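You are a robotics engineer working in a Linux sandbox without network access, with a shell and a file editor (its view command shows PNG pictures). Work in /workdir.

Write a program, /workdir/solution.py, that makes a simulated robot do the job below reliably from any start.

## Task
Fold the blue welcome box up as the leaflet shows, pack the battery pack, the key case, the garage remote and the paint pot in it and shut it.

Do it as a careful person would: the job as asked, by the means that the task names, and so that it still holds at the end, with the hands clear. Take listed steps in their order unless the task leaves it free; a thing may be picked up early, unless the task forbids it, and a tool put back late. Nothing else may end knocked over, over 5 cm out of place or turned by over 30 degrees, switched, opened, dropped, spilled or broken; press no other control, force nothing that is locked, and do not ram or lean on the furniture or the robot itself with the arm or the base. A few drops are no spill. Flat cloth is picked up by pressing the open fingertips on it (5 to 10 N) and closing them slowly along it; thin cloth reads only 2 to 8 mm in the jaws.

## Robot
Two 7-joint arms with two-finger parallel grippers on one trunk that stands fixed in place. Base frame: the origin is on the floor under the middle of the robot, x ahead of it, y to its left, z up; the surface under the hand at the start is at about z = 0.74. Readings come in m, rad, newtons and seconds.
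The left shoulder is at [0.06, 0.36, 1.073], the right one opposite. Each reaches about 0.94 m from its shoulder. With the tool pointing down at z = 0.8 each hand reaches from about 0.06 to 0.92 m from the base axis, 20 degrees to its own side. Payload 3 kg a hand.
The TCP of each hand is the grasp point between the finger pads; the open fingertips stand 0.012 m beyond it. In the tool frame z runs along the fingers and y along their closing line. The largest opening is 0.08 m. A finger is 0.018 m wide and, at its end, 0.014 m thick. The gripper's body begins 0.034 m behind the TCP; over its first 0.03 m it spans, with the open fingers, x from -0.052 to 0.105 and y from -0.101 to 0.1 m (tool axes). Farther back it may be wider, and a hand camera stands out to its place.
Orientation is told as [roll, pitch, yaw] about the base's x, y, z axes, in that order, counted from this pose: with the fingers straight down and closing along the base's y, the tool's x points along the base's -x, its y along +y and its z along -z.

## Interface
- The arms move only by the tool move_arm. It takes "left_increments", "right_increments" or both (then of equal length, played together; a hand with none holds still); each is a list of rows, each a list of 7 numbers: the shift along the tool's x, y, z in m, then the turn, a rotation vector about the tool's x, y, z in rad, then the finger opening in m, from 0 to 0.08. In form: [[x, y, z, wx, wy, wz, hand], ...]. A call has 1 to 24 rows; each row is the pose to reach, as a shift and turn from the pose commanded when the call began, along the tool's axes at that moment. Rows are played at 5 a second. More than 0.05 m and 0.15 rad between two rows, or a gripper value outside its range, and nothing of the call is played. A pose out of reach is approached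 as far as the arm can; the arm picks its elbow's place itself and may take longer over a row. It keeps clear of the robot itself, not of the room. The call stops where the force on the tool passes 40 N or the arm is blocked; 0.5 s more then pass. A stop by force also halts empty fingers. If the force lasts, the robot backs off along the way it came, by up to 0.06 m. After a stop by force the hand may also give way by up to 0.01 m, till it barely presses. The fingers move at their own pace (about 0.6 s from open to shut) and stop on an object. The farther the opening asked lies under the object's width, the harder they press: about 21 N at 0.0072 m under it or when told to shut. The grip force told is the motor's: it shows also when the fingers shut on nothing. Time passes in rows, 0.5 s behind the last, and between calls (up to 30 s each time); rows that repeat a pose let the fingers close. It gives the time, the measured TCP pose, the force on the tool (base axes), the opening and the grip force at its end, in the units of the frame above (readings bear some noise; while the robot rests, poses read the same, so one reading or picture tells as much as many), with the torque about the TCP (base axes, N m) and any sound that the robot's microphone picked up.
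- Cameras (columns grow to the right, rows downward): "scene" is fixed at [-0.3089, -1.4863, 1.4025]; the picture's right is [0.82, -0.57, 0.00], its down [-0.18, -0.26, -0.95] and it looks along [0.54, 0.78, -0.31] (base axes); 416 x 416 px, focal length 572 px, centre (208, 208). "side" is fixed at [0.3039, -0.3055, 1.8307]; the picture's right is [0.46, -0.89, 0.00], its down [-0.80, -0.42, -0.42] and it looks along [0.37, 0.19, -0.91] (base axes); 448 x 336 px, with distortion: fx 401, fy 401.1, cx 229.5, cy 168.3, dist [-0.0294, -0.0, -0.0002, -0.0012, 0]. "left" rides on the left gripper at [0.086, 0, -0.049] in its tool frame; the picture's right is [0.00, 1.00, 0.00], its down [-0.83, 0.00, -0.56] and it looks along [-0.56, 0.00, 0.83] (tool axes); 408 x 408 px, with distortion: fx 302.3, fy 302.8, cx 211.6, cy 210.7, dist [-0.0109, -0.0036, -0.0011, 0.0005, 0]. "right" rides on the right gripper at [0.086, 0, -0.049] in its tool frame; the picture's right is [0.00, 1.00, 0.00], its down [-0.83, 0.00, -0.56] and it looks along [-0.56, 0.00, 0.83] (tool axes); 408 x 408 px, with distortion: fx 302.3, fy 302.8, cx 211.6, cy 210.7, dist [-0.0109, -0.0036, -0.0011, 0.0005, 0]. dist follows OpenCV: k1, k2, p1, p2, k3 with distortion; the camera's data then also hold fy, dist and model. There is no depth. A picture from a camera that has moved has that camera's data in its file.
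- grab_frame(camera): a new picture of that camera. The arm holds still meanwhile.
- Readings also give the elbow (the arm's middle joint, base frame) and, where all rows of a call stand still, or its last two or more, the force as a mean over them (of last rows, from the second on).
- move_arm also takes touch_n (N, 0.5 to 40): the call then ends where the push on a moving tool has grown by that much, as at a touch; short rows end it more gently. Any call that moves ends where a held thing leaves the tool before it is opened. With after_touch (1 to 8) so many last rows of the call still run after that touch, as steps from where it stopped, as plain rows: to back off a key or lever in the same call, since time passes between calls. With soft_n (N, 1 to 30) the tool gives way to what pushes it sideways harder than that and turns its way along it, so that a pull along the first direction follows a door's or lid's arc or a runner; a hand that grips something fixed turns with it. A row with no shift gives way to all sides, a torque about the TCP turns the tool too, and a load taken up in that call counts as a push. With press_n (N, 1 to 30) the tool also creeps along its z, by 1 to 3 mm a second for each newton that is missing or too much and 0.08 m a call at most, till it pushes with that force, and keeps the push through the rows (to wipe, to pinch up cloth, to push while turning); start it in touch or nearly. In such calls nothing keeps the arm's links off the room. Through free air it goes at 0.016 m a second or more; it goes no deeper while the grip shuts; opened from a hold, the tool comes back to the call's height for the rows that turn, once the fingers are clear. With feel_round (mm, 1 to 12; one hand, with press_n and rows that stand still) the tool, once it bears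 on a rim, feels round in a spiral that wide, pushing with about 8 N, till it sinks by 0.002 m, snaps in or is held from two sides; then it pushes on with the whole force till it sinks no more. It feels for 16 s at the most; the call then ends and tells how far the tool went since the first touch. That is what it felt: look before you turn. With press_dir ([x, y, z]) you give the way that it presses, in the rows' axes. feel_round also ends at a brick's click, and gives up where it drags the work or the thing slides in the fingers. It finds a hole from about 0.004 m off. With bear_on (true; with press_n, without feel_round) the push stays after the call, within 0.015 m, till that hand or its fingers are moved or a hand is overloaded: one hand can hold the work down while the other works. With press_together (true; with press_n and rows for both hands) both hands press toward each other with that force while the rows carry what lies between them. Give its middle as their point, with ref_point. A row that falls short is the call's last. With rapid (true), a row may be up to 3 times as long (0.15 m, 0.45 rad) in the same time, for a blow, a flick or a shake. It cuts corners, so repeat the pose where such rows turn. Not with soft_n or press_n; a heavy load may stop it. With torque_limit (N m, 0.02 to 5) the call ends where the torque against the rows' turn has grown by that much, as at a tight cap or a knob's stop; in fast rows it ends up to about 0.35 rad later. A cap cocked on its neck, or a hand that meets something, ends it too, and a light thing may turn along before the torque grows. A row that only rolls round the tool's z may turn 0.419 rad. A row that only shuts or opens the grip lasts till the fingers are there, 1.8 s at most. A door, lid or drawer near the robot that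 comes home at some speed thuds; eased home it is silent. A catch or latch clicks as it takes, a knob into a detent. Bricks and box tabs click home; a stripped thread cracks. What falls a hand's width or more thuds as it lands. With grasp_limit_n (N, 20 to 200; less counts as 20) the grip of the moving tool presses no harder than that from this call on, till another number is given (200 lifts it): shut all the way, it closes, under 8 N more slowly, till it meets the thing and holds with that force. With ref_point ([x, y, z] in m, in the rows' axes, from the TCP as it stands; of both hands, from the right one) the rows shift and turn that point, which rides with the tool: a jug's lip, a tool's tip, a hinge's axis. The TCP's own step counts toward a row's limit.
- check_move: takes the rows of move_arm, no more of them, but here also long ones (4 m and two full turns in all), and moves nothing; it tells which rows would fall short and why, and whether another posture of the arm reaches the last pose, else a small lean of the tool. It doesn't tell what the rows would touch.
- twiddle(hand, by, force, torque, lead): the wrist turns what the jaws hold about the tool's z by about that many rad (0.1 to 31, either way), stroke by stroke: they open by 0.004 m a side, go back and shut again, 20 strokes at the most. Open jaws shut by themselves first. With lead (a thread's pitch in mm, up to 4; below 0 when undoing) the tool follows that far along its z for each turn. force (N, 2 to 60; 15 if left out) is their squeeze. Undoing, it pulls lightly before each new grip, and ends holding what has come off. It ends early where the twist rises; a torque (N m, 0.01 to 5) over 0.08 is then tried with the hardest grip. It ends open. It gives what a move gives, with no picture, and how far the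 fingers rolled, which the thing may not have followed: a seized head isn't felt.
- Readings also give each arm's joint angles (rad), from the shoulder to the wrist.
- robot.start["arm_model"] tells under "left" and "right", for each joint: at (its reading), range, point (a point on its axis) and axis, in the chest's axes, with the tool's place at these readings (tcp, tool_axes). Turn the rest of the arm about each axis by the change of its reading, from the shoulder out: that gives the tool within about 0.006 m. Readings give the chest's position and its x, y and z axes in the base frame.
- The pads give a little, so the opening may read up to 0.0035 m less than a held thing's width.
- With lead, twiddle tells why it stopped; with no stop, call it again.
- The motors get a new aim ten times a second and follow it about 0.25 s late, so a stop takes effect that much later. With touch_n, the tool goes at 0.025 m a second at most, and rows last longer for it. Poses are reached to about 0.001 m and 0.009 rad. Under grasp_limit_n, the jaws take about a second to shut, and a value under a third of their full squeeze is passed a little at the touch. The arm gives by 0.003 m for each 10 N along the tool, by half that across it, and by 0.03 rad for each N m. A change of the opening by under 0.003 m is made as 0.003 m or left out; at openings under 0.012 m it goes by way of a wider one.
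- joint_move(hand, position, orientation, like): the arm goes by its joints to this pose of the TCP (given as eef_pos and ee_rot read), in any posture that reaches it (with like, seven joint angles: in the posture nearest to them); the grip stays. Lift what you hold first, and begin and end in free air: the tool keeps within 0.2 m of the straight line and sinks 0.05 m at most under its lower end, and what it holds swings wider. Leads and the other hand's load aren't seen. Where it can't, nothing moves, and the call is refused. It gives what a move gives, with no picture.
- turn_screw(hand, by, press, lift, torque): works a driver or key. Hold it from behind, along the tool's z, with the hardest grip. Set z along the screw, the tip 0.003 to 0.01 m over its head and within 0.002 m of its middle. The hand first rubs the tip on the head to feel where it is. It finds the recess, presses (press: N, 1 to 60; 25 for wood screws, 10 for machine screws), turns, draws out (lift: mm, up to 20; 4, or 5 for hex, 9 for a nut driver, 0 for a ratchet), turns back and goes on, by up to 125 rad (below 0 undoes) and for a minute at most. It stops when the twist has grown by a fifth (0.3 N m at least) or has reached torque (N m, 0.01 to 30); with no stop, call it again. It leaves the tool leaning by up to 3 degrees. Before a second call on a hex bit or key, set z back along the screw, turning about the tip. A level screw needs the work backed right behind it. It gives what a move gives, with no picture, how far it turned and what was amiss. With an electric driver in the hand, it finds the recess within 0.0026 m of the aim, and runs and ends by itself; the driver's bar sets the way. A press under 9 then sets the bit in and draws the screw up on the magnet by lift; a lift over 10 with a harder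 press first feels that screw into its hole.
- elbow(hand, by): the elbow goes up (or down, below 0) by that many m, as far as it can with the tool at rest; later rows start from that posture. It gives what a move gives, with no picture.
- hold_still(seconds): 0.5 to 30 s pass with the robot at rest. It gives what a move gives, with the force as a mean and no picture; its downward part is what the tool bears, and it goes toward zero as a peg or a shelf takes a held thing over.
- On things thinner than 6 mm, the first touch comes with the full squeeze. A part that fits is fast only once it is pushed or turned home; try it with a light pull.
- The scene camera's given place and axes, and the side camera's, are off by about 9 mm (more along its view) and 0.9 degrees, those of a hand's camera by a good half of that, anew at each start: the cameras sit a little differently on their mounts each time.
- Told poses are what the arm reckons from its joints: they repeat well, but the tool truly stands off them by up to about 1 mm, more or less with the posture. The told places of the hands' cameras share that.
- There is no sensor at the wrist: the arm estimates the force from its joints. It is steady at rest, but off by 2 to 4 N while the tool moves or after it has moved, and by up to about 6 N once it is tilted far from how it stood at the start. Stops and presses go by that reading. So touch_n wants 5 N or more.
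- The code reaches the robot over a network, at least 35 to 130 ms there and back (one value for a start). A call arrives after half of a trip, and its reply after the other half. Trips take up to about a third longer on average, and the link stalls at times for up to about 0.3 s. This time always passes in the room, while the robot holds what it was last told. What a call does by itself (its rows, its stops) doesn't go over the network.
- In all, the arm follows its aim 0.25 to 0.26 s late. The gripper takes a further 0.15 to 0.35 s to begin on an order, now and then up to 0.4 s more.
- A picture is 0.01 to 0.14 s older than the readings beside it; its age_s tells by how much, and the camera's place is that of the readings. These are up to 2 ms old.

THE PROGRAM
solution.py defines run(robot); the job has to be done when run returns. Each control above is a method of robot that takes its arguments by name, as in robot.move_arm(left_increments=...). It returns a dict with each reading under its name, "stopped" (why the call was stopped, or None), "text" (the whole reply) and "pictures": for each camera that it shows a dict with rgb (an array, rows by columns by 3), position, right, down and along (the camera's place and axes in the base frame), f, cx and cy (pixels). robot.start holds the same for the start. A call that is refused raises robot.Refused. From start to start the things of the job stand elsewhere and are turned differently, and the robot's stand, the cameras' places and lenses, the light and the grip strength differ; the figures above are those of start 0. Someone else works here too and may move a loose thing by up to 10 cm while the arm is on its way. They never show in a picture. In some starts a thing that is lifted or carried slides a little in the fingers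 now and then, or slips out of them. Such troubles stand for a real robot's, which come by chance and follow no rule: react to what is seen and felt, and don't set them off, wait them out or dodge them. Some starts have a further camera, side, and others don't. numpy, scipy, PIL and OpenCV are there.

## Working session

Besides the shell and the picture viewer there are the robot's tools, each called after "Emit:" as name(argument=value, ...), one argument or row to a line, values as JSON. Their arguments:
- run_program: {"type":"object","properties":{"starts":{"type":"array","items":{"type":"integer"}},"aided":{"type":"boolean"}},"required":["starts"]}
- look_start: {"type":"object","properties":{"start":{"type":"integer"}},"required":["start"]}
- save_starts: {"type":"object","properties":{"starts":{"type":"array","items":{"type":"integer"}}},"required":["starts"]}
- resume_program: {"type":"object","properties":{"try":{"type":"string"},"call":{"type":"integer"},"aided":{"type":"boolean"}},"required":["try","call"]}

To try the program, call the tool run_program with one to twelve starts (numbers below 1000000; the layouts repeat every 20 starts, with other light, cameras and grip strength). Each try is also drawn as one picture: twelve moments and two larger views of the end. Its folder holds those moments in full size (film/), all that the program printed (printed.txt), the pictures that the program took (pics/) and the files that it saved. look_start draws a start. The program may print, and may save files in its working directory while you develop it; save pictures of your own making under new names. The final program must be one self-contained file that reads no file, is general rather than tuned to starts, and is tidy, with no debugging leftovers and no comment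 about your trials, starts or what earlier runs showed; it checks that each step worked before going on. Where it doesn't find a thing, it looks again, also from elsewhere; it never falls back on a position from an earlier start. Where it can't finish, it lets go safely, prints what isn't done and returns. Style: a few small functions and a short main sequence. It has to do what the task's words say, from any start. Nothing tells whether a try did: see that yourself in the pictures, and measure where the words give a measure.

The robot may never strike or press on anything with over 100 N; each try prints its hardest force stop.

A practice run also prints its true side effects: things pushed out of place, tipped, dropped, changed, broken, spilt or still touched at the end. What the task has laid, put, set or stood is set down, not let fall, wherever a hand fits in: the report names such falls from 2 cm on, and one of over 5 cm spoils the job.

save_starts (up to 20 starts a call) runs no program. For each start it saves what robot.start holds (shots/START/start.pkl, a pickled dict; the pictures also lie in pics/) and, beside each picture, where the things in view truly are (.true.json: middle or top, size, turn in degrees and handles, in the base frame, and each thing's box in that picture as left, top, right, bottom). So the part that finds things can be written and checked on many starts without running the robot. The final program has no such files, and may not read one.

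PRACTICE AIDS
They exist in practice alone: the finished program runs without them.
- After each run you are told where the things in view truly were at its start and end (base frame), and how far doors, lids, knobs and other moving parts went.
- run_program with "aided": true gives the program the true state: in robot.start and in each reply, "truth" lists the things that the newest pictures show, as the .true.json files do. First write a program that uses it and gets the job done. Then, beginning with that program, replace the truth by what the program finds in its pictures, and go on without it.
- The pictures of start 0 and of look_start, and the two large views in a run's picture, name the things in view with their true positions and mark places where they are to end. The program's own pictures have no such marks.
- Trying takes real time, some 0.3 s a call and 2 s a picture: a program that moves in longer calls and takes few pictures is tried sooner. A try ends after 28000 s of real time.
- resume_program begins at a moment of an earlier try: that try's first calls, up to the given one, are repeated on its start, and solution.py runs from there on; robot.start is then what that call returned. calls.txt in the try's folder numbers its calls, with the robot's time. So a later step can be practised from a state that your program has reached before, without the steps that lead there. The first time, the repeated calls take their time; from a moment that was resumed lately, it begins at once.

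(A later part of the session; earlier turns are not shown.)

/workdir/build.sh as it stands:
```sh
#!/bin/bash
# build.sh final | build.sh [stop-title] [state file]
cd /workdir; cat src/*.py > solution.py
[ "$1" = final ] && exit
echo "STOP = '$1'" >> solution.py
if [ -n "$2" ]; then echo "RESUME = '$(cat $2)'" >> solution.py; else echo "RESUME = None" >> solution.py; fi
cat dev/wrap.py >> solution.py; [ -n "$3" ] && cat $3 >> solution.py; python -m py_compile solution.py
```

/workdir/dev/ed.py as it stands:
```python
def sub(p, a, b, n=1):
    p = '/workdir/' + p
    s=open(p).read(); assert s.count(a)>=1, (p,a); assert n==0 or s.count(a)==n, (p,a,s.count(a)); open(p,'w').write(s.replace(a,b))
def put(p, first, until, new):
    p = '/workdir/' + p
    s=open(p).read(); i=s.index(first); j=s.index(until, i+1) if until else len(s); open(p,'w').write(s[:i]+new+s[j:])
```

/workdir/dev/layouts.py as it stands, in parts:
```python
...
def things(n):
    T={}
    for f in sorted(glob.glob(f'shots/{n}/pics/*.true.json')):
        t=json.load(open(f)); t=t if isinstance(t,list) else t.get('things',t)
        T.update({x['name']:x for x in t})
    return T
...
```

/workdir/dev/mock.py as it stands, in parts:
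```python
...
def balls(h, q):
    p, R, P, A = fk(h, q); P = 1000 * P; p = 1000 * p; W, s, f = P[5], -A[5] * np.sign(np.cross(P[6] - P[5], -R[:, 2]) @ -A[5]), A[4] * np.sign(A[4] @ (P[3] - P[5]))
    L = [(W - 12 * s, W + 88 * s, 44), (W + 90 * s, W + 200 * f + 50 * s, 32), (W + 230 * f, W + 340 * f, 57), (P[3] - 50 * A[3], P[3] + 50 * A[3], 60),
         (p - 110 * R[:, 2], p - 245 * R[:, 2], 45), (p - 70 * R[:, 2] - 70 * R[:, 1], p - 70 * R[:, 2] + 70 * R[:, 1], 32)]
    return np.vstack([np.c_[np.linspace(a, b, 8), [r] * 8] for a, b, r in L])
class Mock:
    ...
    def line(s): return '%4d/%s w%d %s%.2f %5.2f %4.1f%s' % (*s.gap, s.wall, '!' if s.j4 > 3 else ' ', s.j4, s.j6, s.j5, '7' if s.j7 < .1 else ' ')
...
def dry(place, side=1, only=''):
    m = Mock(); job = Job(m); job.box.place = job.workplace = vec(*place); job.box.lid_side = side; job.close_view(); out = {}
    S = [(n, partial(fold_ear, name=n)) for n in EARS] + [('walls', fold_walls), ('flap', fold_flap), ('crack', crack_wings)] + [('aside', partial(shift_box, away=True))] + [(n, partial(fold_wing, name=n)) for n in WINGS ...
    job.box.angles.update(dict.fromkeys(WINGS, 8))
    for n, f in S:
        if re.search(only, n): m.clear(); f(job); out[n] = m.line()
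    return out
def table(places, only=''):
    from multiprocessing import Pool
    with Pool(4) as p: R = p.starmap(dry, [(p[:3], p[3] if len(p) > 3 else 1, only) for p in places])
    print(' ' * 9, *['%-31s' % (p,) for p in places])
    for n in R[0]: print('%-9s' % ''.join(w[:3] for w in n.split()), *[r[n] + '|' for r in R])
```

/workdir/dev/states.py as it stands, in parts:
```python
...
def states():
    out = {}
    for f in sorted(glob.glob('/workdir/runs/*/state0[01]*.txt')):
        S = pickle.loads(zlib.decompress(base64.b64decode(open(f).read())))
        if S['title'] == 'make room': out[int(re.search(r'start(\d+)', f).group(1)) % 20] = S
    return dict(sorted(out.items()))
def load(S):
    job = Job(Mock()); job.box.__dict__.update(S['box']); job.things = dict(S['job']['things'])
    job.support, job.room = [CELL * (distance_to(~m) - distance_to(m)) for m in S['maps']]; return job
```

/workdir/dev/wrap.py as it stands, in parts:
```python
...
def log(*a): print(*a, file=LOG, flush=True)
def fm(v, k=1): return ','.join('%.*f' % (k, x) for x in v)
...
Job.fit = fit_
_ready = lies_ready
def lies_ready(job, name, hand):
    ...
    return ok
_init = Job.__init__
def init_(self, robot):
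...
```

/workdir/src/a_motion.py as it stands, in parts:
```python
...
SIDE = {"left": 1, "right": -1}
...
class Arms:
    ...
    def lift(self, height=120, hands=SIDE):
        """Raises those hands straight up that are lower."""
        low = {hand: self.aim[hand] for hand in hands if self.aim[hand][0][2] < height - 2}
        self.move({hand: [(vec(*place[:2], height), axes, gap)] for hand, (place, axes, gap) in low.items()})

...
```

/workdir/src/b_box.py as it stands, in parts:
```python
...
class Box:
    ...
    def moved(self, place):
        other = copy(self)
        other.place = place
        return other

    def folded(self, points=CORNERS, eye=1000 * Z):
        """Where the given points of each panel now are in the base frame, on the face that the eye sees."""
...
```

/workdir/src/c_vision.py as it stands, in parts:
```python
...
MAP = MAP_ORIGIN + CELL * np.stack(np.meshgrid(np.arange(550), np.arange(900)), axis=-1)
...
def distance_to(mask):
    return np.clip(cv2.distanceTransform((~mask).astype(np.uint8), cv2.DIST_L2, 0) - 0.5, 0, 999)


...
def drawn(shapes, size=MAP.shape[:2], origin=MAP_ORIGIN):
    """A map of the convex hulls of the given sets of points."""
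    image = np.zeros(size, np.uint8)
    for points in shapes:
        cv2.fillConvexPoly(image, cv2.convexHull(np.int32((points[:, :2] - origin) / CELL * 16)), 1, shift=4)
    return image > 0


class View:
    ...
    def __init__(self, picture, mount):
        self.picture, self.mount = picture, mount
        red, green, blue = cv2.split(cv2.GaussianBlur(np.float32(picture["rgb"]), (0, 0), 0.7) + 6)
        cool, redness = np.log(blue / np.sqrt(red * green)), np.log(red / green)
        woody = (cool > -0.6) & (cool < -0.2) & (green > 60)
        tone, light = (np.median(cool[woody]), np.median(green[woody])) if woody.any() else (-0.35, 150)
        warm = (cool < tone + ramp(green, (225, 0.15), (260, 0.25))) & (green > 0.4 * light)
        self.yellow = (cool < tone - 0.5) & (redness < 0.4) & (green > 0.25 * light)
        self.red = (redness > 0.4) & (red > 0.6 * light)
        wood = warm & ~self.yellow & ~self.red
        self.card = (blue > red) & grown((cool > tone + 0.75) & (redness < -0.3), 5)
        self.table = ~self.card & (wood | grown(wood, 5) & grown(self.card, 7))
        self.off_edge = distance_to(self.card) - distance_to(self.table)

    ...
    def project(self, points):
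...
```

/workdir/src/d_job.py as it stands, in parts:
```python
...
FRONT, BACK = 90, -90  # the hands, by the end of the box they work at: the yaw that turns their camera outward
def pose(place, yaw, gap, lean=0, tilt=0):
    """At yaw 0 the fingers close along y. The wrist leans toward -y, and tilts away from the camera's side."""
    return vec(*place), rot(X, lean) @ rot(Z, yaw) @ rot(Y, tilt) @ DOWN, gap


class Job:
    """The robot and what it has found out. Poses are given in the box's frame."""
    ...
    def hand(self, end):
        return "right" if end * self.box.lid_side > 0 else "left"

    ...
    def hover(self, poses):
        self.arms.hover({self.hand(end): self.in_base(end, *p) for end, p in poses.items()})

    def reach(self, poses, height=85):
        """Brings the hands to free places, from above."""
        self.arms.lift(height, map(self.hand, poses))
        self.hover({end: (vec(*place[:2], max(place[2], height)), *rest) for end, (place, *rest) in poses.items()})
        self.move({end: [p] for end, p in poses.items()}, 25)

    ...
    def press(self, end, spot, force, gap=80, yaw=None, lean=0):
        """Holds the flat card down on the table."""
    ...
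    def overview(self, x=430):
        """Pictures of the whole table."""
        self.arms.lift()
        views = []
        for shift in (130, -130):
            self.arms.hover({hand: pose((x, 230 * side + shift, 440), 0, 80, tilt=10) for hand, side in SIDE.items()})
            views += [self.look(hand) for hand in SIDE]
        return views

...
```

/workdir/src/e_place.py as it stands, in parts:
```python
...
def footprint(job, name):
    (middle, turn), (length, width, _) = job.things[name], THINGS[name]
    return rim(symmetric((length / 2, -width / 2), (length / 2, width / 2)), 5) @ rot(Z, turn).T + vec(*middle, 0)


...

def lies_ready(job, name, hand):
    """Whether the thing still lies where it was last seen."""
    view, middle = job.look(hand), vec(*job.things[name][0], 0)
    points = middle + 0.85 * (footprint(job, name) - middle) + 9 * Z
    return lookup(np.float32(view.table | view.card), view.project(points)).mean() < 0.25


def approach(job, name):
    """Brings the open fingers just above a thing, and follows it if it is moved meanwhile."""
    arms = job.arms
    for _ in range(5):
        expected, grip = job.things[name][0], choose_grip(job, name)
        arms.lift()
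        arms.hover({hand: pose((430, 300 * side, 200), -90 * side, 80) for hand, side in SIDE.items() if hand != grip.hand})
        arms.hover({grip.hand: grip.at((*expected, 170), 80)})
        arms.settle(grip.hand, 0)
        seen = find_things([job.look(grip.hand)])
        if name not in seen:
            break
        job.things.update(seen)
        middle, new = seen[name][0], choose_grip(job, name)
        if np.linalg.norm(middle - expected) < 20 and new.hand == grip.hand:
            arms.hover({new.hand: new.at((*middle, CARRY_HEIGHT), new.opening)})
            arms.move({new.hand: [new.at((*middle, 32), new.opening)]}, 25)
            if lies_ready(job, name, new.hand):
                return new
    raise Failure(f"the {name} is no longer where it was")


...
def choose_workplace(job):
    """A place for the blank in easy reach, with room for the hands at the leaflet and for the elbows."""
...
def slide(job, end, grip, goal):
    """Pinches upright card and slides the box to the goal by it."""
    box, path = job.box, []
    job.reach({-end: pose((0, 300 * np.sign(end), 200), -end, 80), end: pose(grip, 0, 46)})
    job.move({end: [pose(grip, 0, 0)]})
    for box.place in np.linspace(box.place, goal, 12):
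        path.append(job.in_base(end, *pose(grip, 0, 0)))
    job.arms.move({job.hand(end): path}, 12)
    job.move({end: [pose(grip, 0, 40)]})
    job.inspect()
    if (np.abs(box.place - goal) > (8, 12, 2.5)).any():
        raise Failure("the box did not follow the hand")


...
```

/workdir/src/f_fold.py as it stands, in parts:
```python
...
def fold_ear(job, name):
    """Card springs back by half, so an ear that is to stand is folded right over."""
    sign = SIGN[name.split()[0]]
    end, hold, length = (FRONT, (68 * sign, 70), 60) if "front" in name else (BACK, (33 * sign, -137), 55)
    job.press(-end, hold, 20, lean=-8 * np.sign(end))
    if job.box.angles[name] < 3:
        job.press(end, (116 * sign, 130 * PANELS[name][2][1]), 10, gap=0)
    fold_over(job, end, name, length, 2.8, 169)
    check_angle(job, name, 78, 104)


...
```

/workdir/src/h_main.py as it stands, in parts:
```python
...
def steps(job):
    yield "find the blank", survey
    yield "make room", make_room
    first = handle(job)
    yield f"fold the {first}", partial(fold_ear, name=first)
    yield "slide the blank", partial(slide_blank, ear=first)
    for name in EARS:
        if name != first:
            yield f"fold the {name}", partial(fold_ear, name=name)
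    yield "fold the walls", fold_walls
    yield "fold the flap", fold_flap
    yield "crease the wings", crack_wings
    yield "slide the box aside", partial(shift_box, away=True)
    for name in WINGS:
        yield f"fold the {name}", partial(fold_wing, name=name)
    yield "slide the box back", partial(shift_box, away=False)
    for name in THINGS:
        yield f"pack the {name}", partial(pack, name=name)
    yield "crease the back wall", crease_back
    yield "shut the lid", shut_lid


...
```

View /workdir/tmp/v.png

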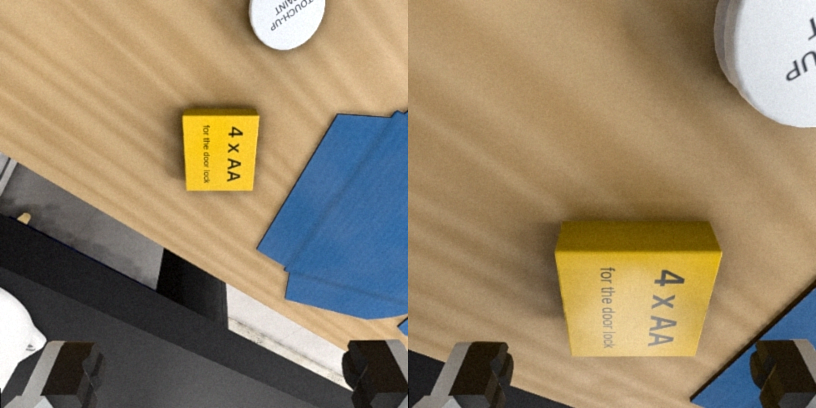

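```bash
cd /workdir && python - <<'E'
import cv2, numpy as np
im=cv2.imread('runs/052_start22/pics/027_left.png')[...,::-1]
r,g,b=cv2.split(cv2.GaussianBlur(np.float32(im),(0,0),.7)+6); cool=np.log(b/np.sqrt(r*g)); red=np.log(r/g)
np.set_printoptions(precision=2,suppress=True,linewidth=200)
print(cool[200:380:15,130:340:15]); print(red[200:380:30,130:340:15])
E
```

```text
[[-0.42 -0.43 -0.58 -0.53 -0.52 -0.51 -0.63 -0.64 -0.61 -0.61 -0.53 -0.45 -0.4  -0.38]
 [-0.51 -0.45 -0.62 -0.96 -0.9  -0.78 -0.71 -0.87 -0.93 -0.85 -0.78 -0.59 -0.43 -0.38]
 [-0.53 -0.65 -2.4  -2.39 -2.65 -2.32 -2.61 -2.63 -2.29 -2.16 -2.27 -2.63 -0.48 -0.4 ]
 [-0.48 -0.56 -2.72 -2.44 -2.55 -2.69 -2.51 -2.68 -2.39 -2.64 -2.48 -2.69 -1.42 -0.43]
 [-0.38 -0.6  -1.25 -1.1  -1.1  -1.22 -1.26 -1.25 -1.2  -1.17 -1.25 -1.51 -1.57 -0.39]
 [-0.39 -0.34 -1.04 -0.84 -0.73 -0.67 -0.6  -0.59 -0.74 -0.45 -1.05 -1.18 -0.5  -0.39]
 [-0.37 -0.42 -0.9  -0.75 -0.62 -0.38 -0.45 -0.46 -0.52 -0.73 -0.95 -1.03 -0.38 -0.4 ]
 [-0.35 -0.36 -0.8  -0.66 -0.48 -0.42 -0.4  -0.4  -0.22 -0.41 -0.76 -0.92 -0.41 -0.36]
 [-0.34 -0.37 -0.71 -0.5  -0.42 -0.36 -0.36 -0.37 -0.05 -0.32 -0.65 -0.62 -0.35 -0.38]
 [-0.31 -0.33 -0.67 -0.53 -0.41 -0.33 -0.35 -0.36 -0.13 -0.47 -0.7  -0.37 -0.34 -0.34]
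 [-0.33 -0.32 -0.34 -0.52 -0.48 -0.42 -0.38 -0.38 -0.45 -0.54 -0.66 -0.36 -0.39 -0.39]
 [-0.32 -0.29 -0.29 -0.32 -0.31 -0.35 -0.33 -0.32 -0.3  -0.31 -0.36 -0.36 -0.35  0.58]]
[[0.17 0.19 0.22 0.21 0.2  0.21 0.24 0.24 0.23 0.22 0.22 0.2  0.17 0.16]
 [0.22 0.25 0.26 0.25 0.28 0.27 0.27 0.28 0.25 0.27 0.26 0.28 0.22 0.18]
 [0.18 0.25 0.2  0.2  0.2  0.2  0.21 0.2  0.2  0.19 0.2  0.21 0.2  0.2 ]
 [0.19 0.19 0.2  0.17 0.17 0.11 0.14 0.14 0.15 0.17 0.19 0.19 0.19 0.17]
 [0.16 0.19 0.17 0.15 0.13 0.11 0.12 0.12 0.02 0.11 0.18 0.17 0.15 0.18]
 [0.16 0.16 0.14 0.14 0.13 0.13 0.13 0.12 0.13 0.15 0.17 0.16 0.18 0.17]]
```

View /workdir/runs/052_start23/fit083.jpg

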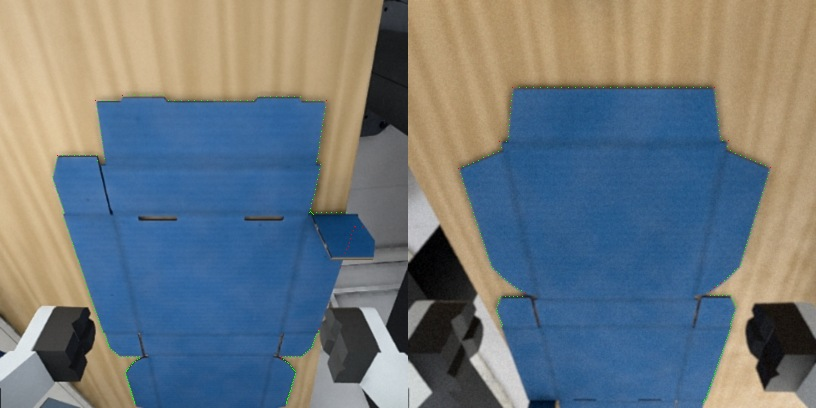

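```bash
cd /workdir && cat > tmp/e.py <<'E'
exec(open('dev/ed.py').read())
sub('src/c_vision.py', "distance_to(self.card) - distance_to(self.table)", "distance_to(self.card) - distance_to(~self.card)")
sub('src/e_place.py', '''def lies_ready(job, name, hand):
    """Whether the thing still lies where it was last seen."""''', '''def bare_share(job, name, hand):
    """How much of the place where the thing was last seen now looks like table or card."""''')
sub('src/e_place.py', "view.project(points)).mean() < 0.25", "view.project(points)).mean()")
sub('src/e_place.py', "    for _ in range(5):\n        expected", "    for sheen in (0.25, 0.7, 0.7, 0.7, 0.85):  # a thing's top can shine like the table\n        expected")
sub('src/e_place.py', "if lies_ready(job, name, new.hand):", "if bare_share(job, name, new.hand) < sheen:")
sub('src/f_fold.py', '''    end, hold, length = (FRONT, (68 * sign, 70), 60) if "front" in name else (BACK, (33 * sign, -137), 55)
    job.press(-end, hold, 20, lean=-8 * np.sign(end))''', '''    end, length = (FRONT, 60) if "front" in name else (BACK, 55)
    job.press(-end, (33 * sign, 137 * np.sign(end)), 20, lean=-8 * np.sign(end))''')
sub('src/h_main.py', '''    yield "fold the flap", fold_flap
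    yield "crease the wings", crack_wings
    yield "slide the box aside", partial(shift_box, away=True)
''', '''    yield "crease the wings", crack_wings
    yield "slide the box aside", partial(shift_box, away=True)
    yield "fold the flap", fold_flap
''')
s=open('dev/wrap.py').read()
a=s.index('_ready = lies_ready'); b=s.index('_init = Job.__init__')
s=s[:a]+'''_ready = bare_share
def bare_share(job, name, hand):
    share = _ready(job, name, hand); m, t = job.things[name][0], TRUTH.get(name)
    log(' SEE #%d' % CALLS[0], name, '%.2f' % share, t and 'err ' + fm([*(m[:2] - 1000 * np.array(t['centre'][:2])), (job.things[name][1] - t['yaw'] + 45) % 90 - 45]))
    return share
'''+s[b:]
open('dev/wrap.py','w').write(s)
E
python tmp/e.py; cat tmp/k3.py; cat dev/states.py; time python - <<'E'
exec(open('dev/mock.py').read())
table([(434,78,-5),(434,20,0),(440,0,9,-1),(520,100,0)])
E
```

```text
exec(open('/workdir/dev/mock.py').read()); exec(open('/workdir/dev/states.py').read())
import time; P=[]
for n,S in states().items():
    j=load(S); t=time.time(); w=choose_workplace(j); print(n,j.box.place.round(),w,handle(j),'%.1fs'%(time.time()-t),[tuple(choose_grip(j,k))[2:4] for k in j.things]); P.append((*map(int,w),j.box.lid_side))
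table(P[:3]+P[4:5]+P[6:])
import glob, pickle, zlib, base64, re
def states():
    out = {}
    for f in sorted(glob.glob('/workdir/runs/*/state0[01]*.txt')):
        S = pickle.loads(zlib.decompress(base64.b64decode(open(f).read())))
        if S['title'] == 'make room': out[int(re.search(r'start(\d+)', f).group(1)) % 20] = S
    return dict(sorted(out.items()))
def load(S):
    job = Job(Mock()); job.box.__dict__.update(S['box']); job.things = dict(S['job']['things'])
    job.support, job.room = [CELL * (distance_to(~m) - distance_to(m)) for m in S['maps']]; return job
          (434, 78, -5)                   (434, 20, 0)                    (440, 0, 9, -1)                 (520, 100, 0)                  
neafroear   63/04 w464  2.80 -0.01 -0.8 |   97/04 w438  2.92 -0.03 -1.0 |  126/54 w423  2.96  0.06 -1.2 |   83/04 w493  2.61  0.13 -0.6 |
farfroear  126/45 w490  2.69  0.14 -0.5 |  126/45 w462  2.78  0.11 -0.6 |  126/54 w450  2.70  0.22 -0.5 |  126/45 w509  2.50  0.27 -0.4 |
neabacear  133/54 w466 !3.07 -0.01 -1.6 |  133/54 w443 !3.01 -0.00 -1.4 |  118/04 w417  2.93 -0.07 -1.3 |  133/54 w499  2.90  0.12 -1.1 |
farbacear  130/04 w496  2.69  0.15 -0.6 |  133/54 w488  2.78  0.12 -0.7 |  133/45 w438  2.70  0.05 -0.6 |  120/04 w513  2.50  0.36 -0.6 |
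wal         28/45 w482  2.80  0.06 -1.0 |   28/45 w454  2.82  0.13 -0.8 |   28/54 w542  2.83  0.10 -0.8 |   28/45 w493  2.60  0.20 -0.7 |
fla         -6/04 w561  2.71  0.15 -0.6 |    8/04 w541  2.81  0.09 -0.8 |   47/44 w413  2.70  0.23 -0.7 |   12/04 w591  2.51  0.29 -0.6 |
cra        163/05 w535 !3.03 -0.11 -1.1 |  192/05 w519 !3.05 -0.05 -1.5 |  192/54 w475  2.93 -0.03 -1.37|  171/05 w583  2.85  0.03 -0.9 |
asi        212/04 w458  2.92  0.10 -0.6 |  227/04 w424  2.80  0.16 -0.6 |  281/54 w492  2.94  0.12 -0.8 |  224/04 w482  2.53  0.29 -0.5 |
neawin      45/54 w428  2.92 -0.20  0.8 |   45/54 w427  2.91 -0.21  0.7 |   45/45 w446  2.94 -0.14 -0.7 |   45/54 w444  2.75 -0.04 -0.6 |
farwin      18/04 w441  2.90  0.18 -0.8 |   25/04 w442  2.79  0.15 -0.8 |   51/45 w432  2.94  0.25 -0.8 |   36/04 w466  2.53  0.34 -0.6 |
ret         25/44 w462  2.90  0.19 -1.0 |   83/44 w445  2.80  0.21 -0.8 |  103/44 w600  2.94  0.18 -1.0 |    3/44 w485  2.53  0.29 -0.6 |
bac         66/54 w542  2.74  0.19 -0.6 |   66/54 w524  2.82  0.16 -0.7 |   66/45 w429  2.71  0.23 -0.7 |   66/54 w531  2.54  0.26 -0.7 |
shu         56/54 w655  2.77 -0.31  1.0 |   56/54 w599  2.80 -0.12  1.1 |   56/45 w639  2.85 -0.33  0.8 |   56/54 w679  2.50  0.04  0.7 |
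real	0m7.937s
user	0m15.339s
sys	0m0.098s
```

```bash
cd /workdir && cat > tmp/e.py <<'E'
exec(open('dev/ed.py').read())
sub('src/d_job.py', '''    def reach(self, poses, height=85):''', '''    def make_way(self, hand):
        """Takes the other hand to its own side."""
        self.arms.lift()
        self.arms.hover({other: pose((450, 310 * SIDE[other], 200), 90 * SIDE[hand], 80) for other in SIDE.keys() - {hand}})

    def reach(self, poses, height=85):''')
sub('src/e_place.py', '''        arms.lift()
        arms.hover({hand: pose((430, 300 * side, 200), -90 * side, 80) for hand, side in SIDE.items() if hand != grip.hand})
''', '''        job.make_way(grip.hand)
''')
sub('src/e_place.py', '''    job.reach({-end: pose((0, 300 * np.sign(end), 200), -end, 80), end: pose(grip, 0, 46)})
''', '''    job.make_way(job.hand(end))
    job.reach({end: pose(grip, 0, 46)})
''')
sub('dev/mock.py', "('flap', fold_flap), ('crack', crack_wings)] + [('aside', partial(shift_box, away=True))]", "('crack', crack_wings)] + [('aside', partial(shift_box, away=True)), ('flap', fold_flap)]")
E
python tmp/e.py; python - <<'E'
exec(open('dev/mock.py').read()); exec(open('dev/states.py').read())
table([(434,78,-5),(434,20,0),(440,0,9,-1),(520,100,0)],'aside|flap|wing|return')
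ims=[]
for n,S in states().items():
    j=load(S); w=choose_workplace(j); print(n,j.box.place.round(),w)
    im=np.zeros(MAP.shape[:2]+(3,),np.uint8); im[j.room>0]=(60,60,60); im[(j.support>0)]+=np.uint8((0,60,100))
    im[drawn(j.box.folded())]=(160,80,0); im[drawn(j.box.moved(w).folded())&~drawn(j.box.folded())]=(255,160,0)
    im[drawn([footprint(j,k) for k in j.things])]=255
    im=im[50:850,100:500].transpose(1,0,2)[::-1,::-1].copy(); cv2.putText(im,str(n),(10,40),0,1.5,(255,255,255),2); cv2.line(im,(400,0),(400,400),(0,0,255)); ims.append(cv2.resize(im,None,fx=.4,fy=.4,interpolation=cv2.INTER_AREA))
ims+= [ims[0]*0]*(-len(ims)%3)
cv2.imwrite('tmp/v.png',np.vstack([np.hstack(ims[i:i+3]) for i in range(0,len(ims),3)]))
E
```

```text
          (434, 78, -5)                   (434, 20, 0)                    (440, 0, 9, -1)                 (520, 100, 0)                  
asi        156/04 w426  2.92  0.09 -0.5 |  217/04 w418  2.80  0.15 -0.5 |  290/54 w480  2.95  0.09 -0.6 |  175/04 w459  2.70  0.27 -0.5 |
fla         47/44 w442  2.90  0.18 -0.7 |   47/44 w441  2.79  0.16 -0.7 |   47/44 w445  2.94  0.22 -0.7 |   47/44 w453  2.52  0.31 -0.6 |
neawin      45/54 w427  2.92 -0.20 -0.8 |   45/54 w426  2.91 -0.20 -0.7 |   45/45 w439  2.94 -0.14 -0.8 |   45/54 w435  2.75 -0.04 -0.6 |
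farwin      18/04 w441  2.90  0.18 -0.9 |   25/04 w442  2.79  0.15 -0.8 |   51/45 w440  2.93  0.25 -0.9 |   26/04 w449  2.53  0.32 -0.7 |
ret        168/04 w462  2.90  0.19  1.0 |  225/04 w445  2.80  0.22 -0.8 |  250/05 w517  2.93  0.18  1.0 |  189/04 w485  2.71  0.30 -0.4 |
0 [583. -33. -34.] [530. -80.  -3.]
1 [468. -69.   3.] [480. -40.   0.]
2 [ 535. -155.   19.] [500. -60.   0.]
3 [436.  20.  -0.] [430.  80.  -6.]
6 [458. -93.  27.] [430. -20.   6.]
7 [459. -10.  19.] [460.   0.  -3.]
8 [510. -52.   5.] [490. -60.  -3.]
10 [449. 131.  -4.] [440.   0.   9.]
```

View /workdir/tmp/v.png

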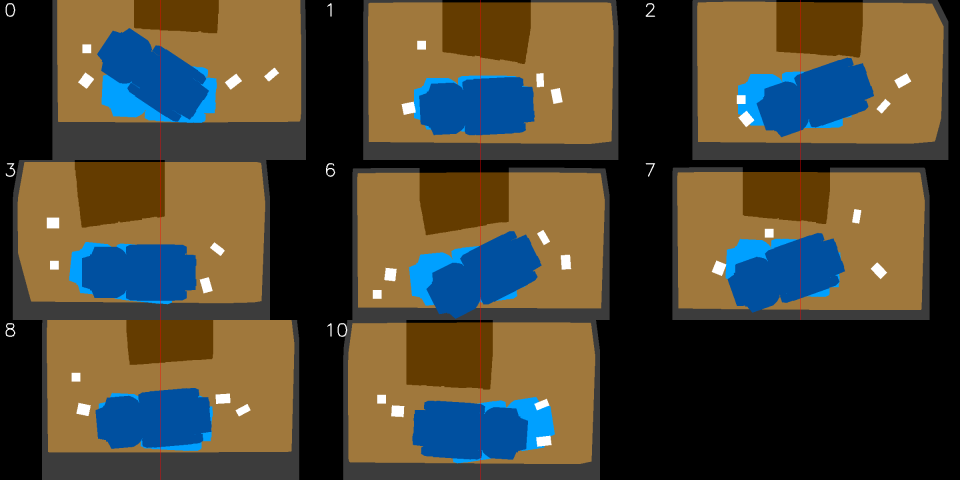

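```bash
cd /workdir && grep -h "^!!.*reach" runs/05[012]*/log.txt | cut -c1-200 | awk '{print $2,$(NF-1),$NF}' > tmp/q.txt; python - <<'E'
exec(open('dev/mock.py').read())
for l in open('tmp/q.txt'):
    n,a,b=l.split(); A=balls('left',np.array(eval(a))); B=balls('right',np.array(eval(b)))
    D = np.linalg.norm(A[:, None, :3] - B[:, :3], axis=2) - A[:, 3:] - B[:, 3]
    print(n,'%.0f'%D.min(), D.argmin()//48//8, D.argmin()%48//8, 'd04 %.0f'%D[:8,32:40].min())
E
grep "^==" runs/050_start2[06]/log.txt | grep -i "wing\|back" | cut -c1-170
```

```text
#144 -2 0 4 d04 -2
#147 -2 0 4 d04 -2
#148 -2 0 4 d04 -2
#153 1 0 4 d04 1
#156 1 0 4 d04 1
#157 1 0 4 d04 1
#162 6 0 4 d04 6
#165 6 0 4 d04 6
#166 6 0 4 d04 6
#171 3 0 4 d04 3
#174 3 0 4 d04 3
#253 176 5 5 d04 365
#257 177 5 5 d04 341
#299 35 4 4 d04 118
#303 35 4 4 d04 118
#306 35 4 4 d04 118
#308 35 4 4 d04 118
#312 34 4 4 d04 112
#315 34 4 4 d04 112
#317 34 4 4 d04 112
#321 34 4 4 d04 112
#324 34 4 4 d04 112
#326 34 4 4 d04 112
#330 34 4 4 d04 112
#333 34 4 4 d04 112
#7 10 4 4 d04 62
#29 -8 4 5 d04 109
#54 16 4 4 d04 75
#60 58 5 4 d04 148
#75 17 4 5 d04 140
#84 8 4 5 d04 111
#92 1 5 4 d04 67
#154 -7 0 5 d04 30
#158 -2 4 5 d04 62
#178 11 5 5 d04 169
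#238 3 0 4 d04 3
#241 -1 0 4 d04 -1
#242 -1 0 4 d04 -1
#243 -1 0 4 d04 -1
#246 -3 0 4 d04 -3
#247 -3 0 4 d04 -3
#248 -3 0 4 d04 -3
#251 -3 0 4 d04 -3
#252 -3 0 4 d04 -3
#253 -3 0 4 d04 -3
#256 -3 0 4 d04 -3
#257 -3 0 4 d04 -3
runs/050_start20/log.txt:== #35 t47 fold the near back ear off 0.0,0.0,0.0 0.0,0.0,0.0 | before: gap 291#31 wall 494#32 j6 0.75,0.33
runs/050_start20/log.txt:== #132 t194 fold the far back ear off 0.3,0.4,-0.1 -0.1,-1.2,0.2 | before: gap 53#125 wall 454#129 j6 0.52,0.45
runs/050_start20/log.txt:== #247 t382 crease the wings off 0.2,0.4,0.3 -0.1,-3.0,0.1 | before: gap 16#243 wall 491#237 j6 0.30,0.65
runs/050_start20/log.txt:== #287 t451 fold the near wing off 0.2,0.4,-0.1 -0.1,-3.0,0.1 | before: gap 304#274 wall 448#279 j6 0.72,0.28
runs/050_start20/log.txt:== #302 t479 fold the far wing off 0.2,0.4,-0.1 -0.1,-3.0,0.0 | before: gap 55#296 wall 430#291 j6 0.13,0.42
runs/050_start20/log.txt:== #316 t507 slide the box back off 0.2,0.4,-0.1 -0.1,-3.0,0.1 | before: gap 57#312 wall 454#312 j6 0.40,0.51
runs/050_start20/log.txt:== #420 t651 crease the back wall off 0.2,0.4,-0.1 -0.1,-3.0,0.1 | before: gap 66#415 wall 509#406 j6 0.56,0.70
runs/050_start26/log.txt:== #73 t101 fold the near back ear off 0.0,0.0,0.1 0.5,-2.7,-0.3 | before: gap 53#67 wall 425#71 j6 0.20,0.38
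runs/050_start26/log.txt:== #94 t134 fold the far back ear off 0.1,-0.9,0.4 0.5,-2.7,-0.3 | before: gap 141#88 wall 425#76 j6 0.11,0.03
runs/050_start26/log.txt:== #232 t345 crease the wings off -0.2,1.2,0.5 0.4,-1.9,-0.4 | before: gap 27#228 wall 505#221 j6 0.00,0.61
runs/050_start26/log.txt:== #388 t603 fold the near wing off -0.2,1.2,-0.1 0.4,-1.9,-0.4 | before: gap 297#374 wall 430#379 j6 0.62,0.18
runs/050_start26/log.txt:== #403 t630 fold the far wing off -0.2,1.2,-0.1 0.4,-1.9,-0.3 | before: gap 54#397 wall 410#392 j6 -0.03,0.34
runs/050_start26/log.txt:== #418 t661 slide the box back off -0.2,1.2,-0.1 0.4,-1.9,-0.3 | before: gap 66#404 wall 470#407 j6 0.11,0.37
runs/050_start26/log.txt:== #498 t778 crease the back wall off -0.2,1.2,-0.1 0.4,-1.9,-0.3 | before: gap 135#494 wall 558#484 j6 -0.08,0.70
```

```bash
cd /workdir; ./build.sh
```

```text
(no output)
```

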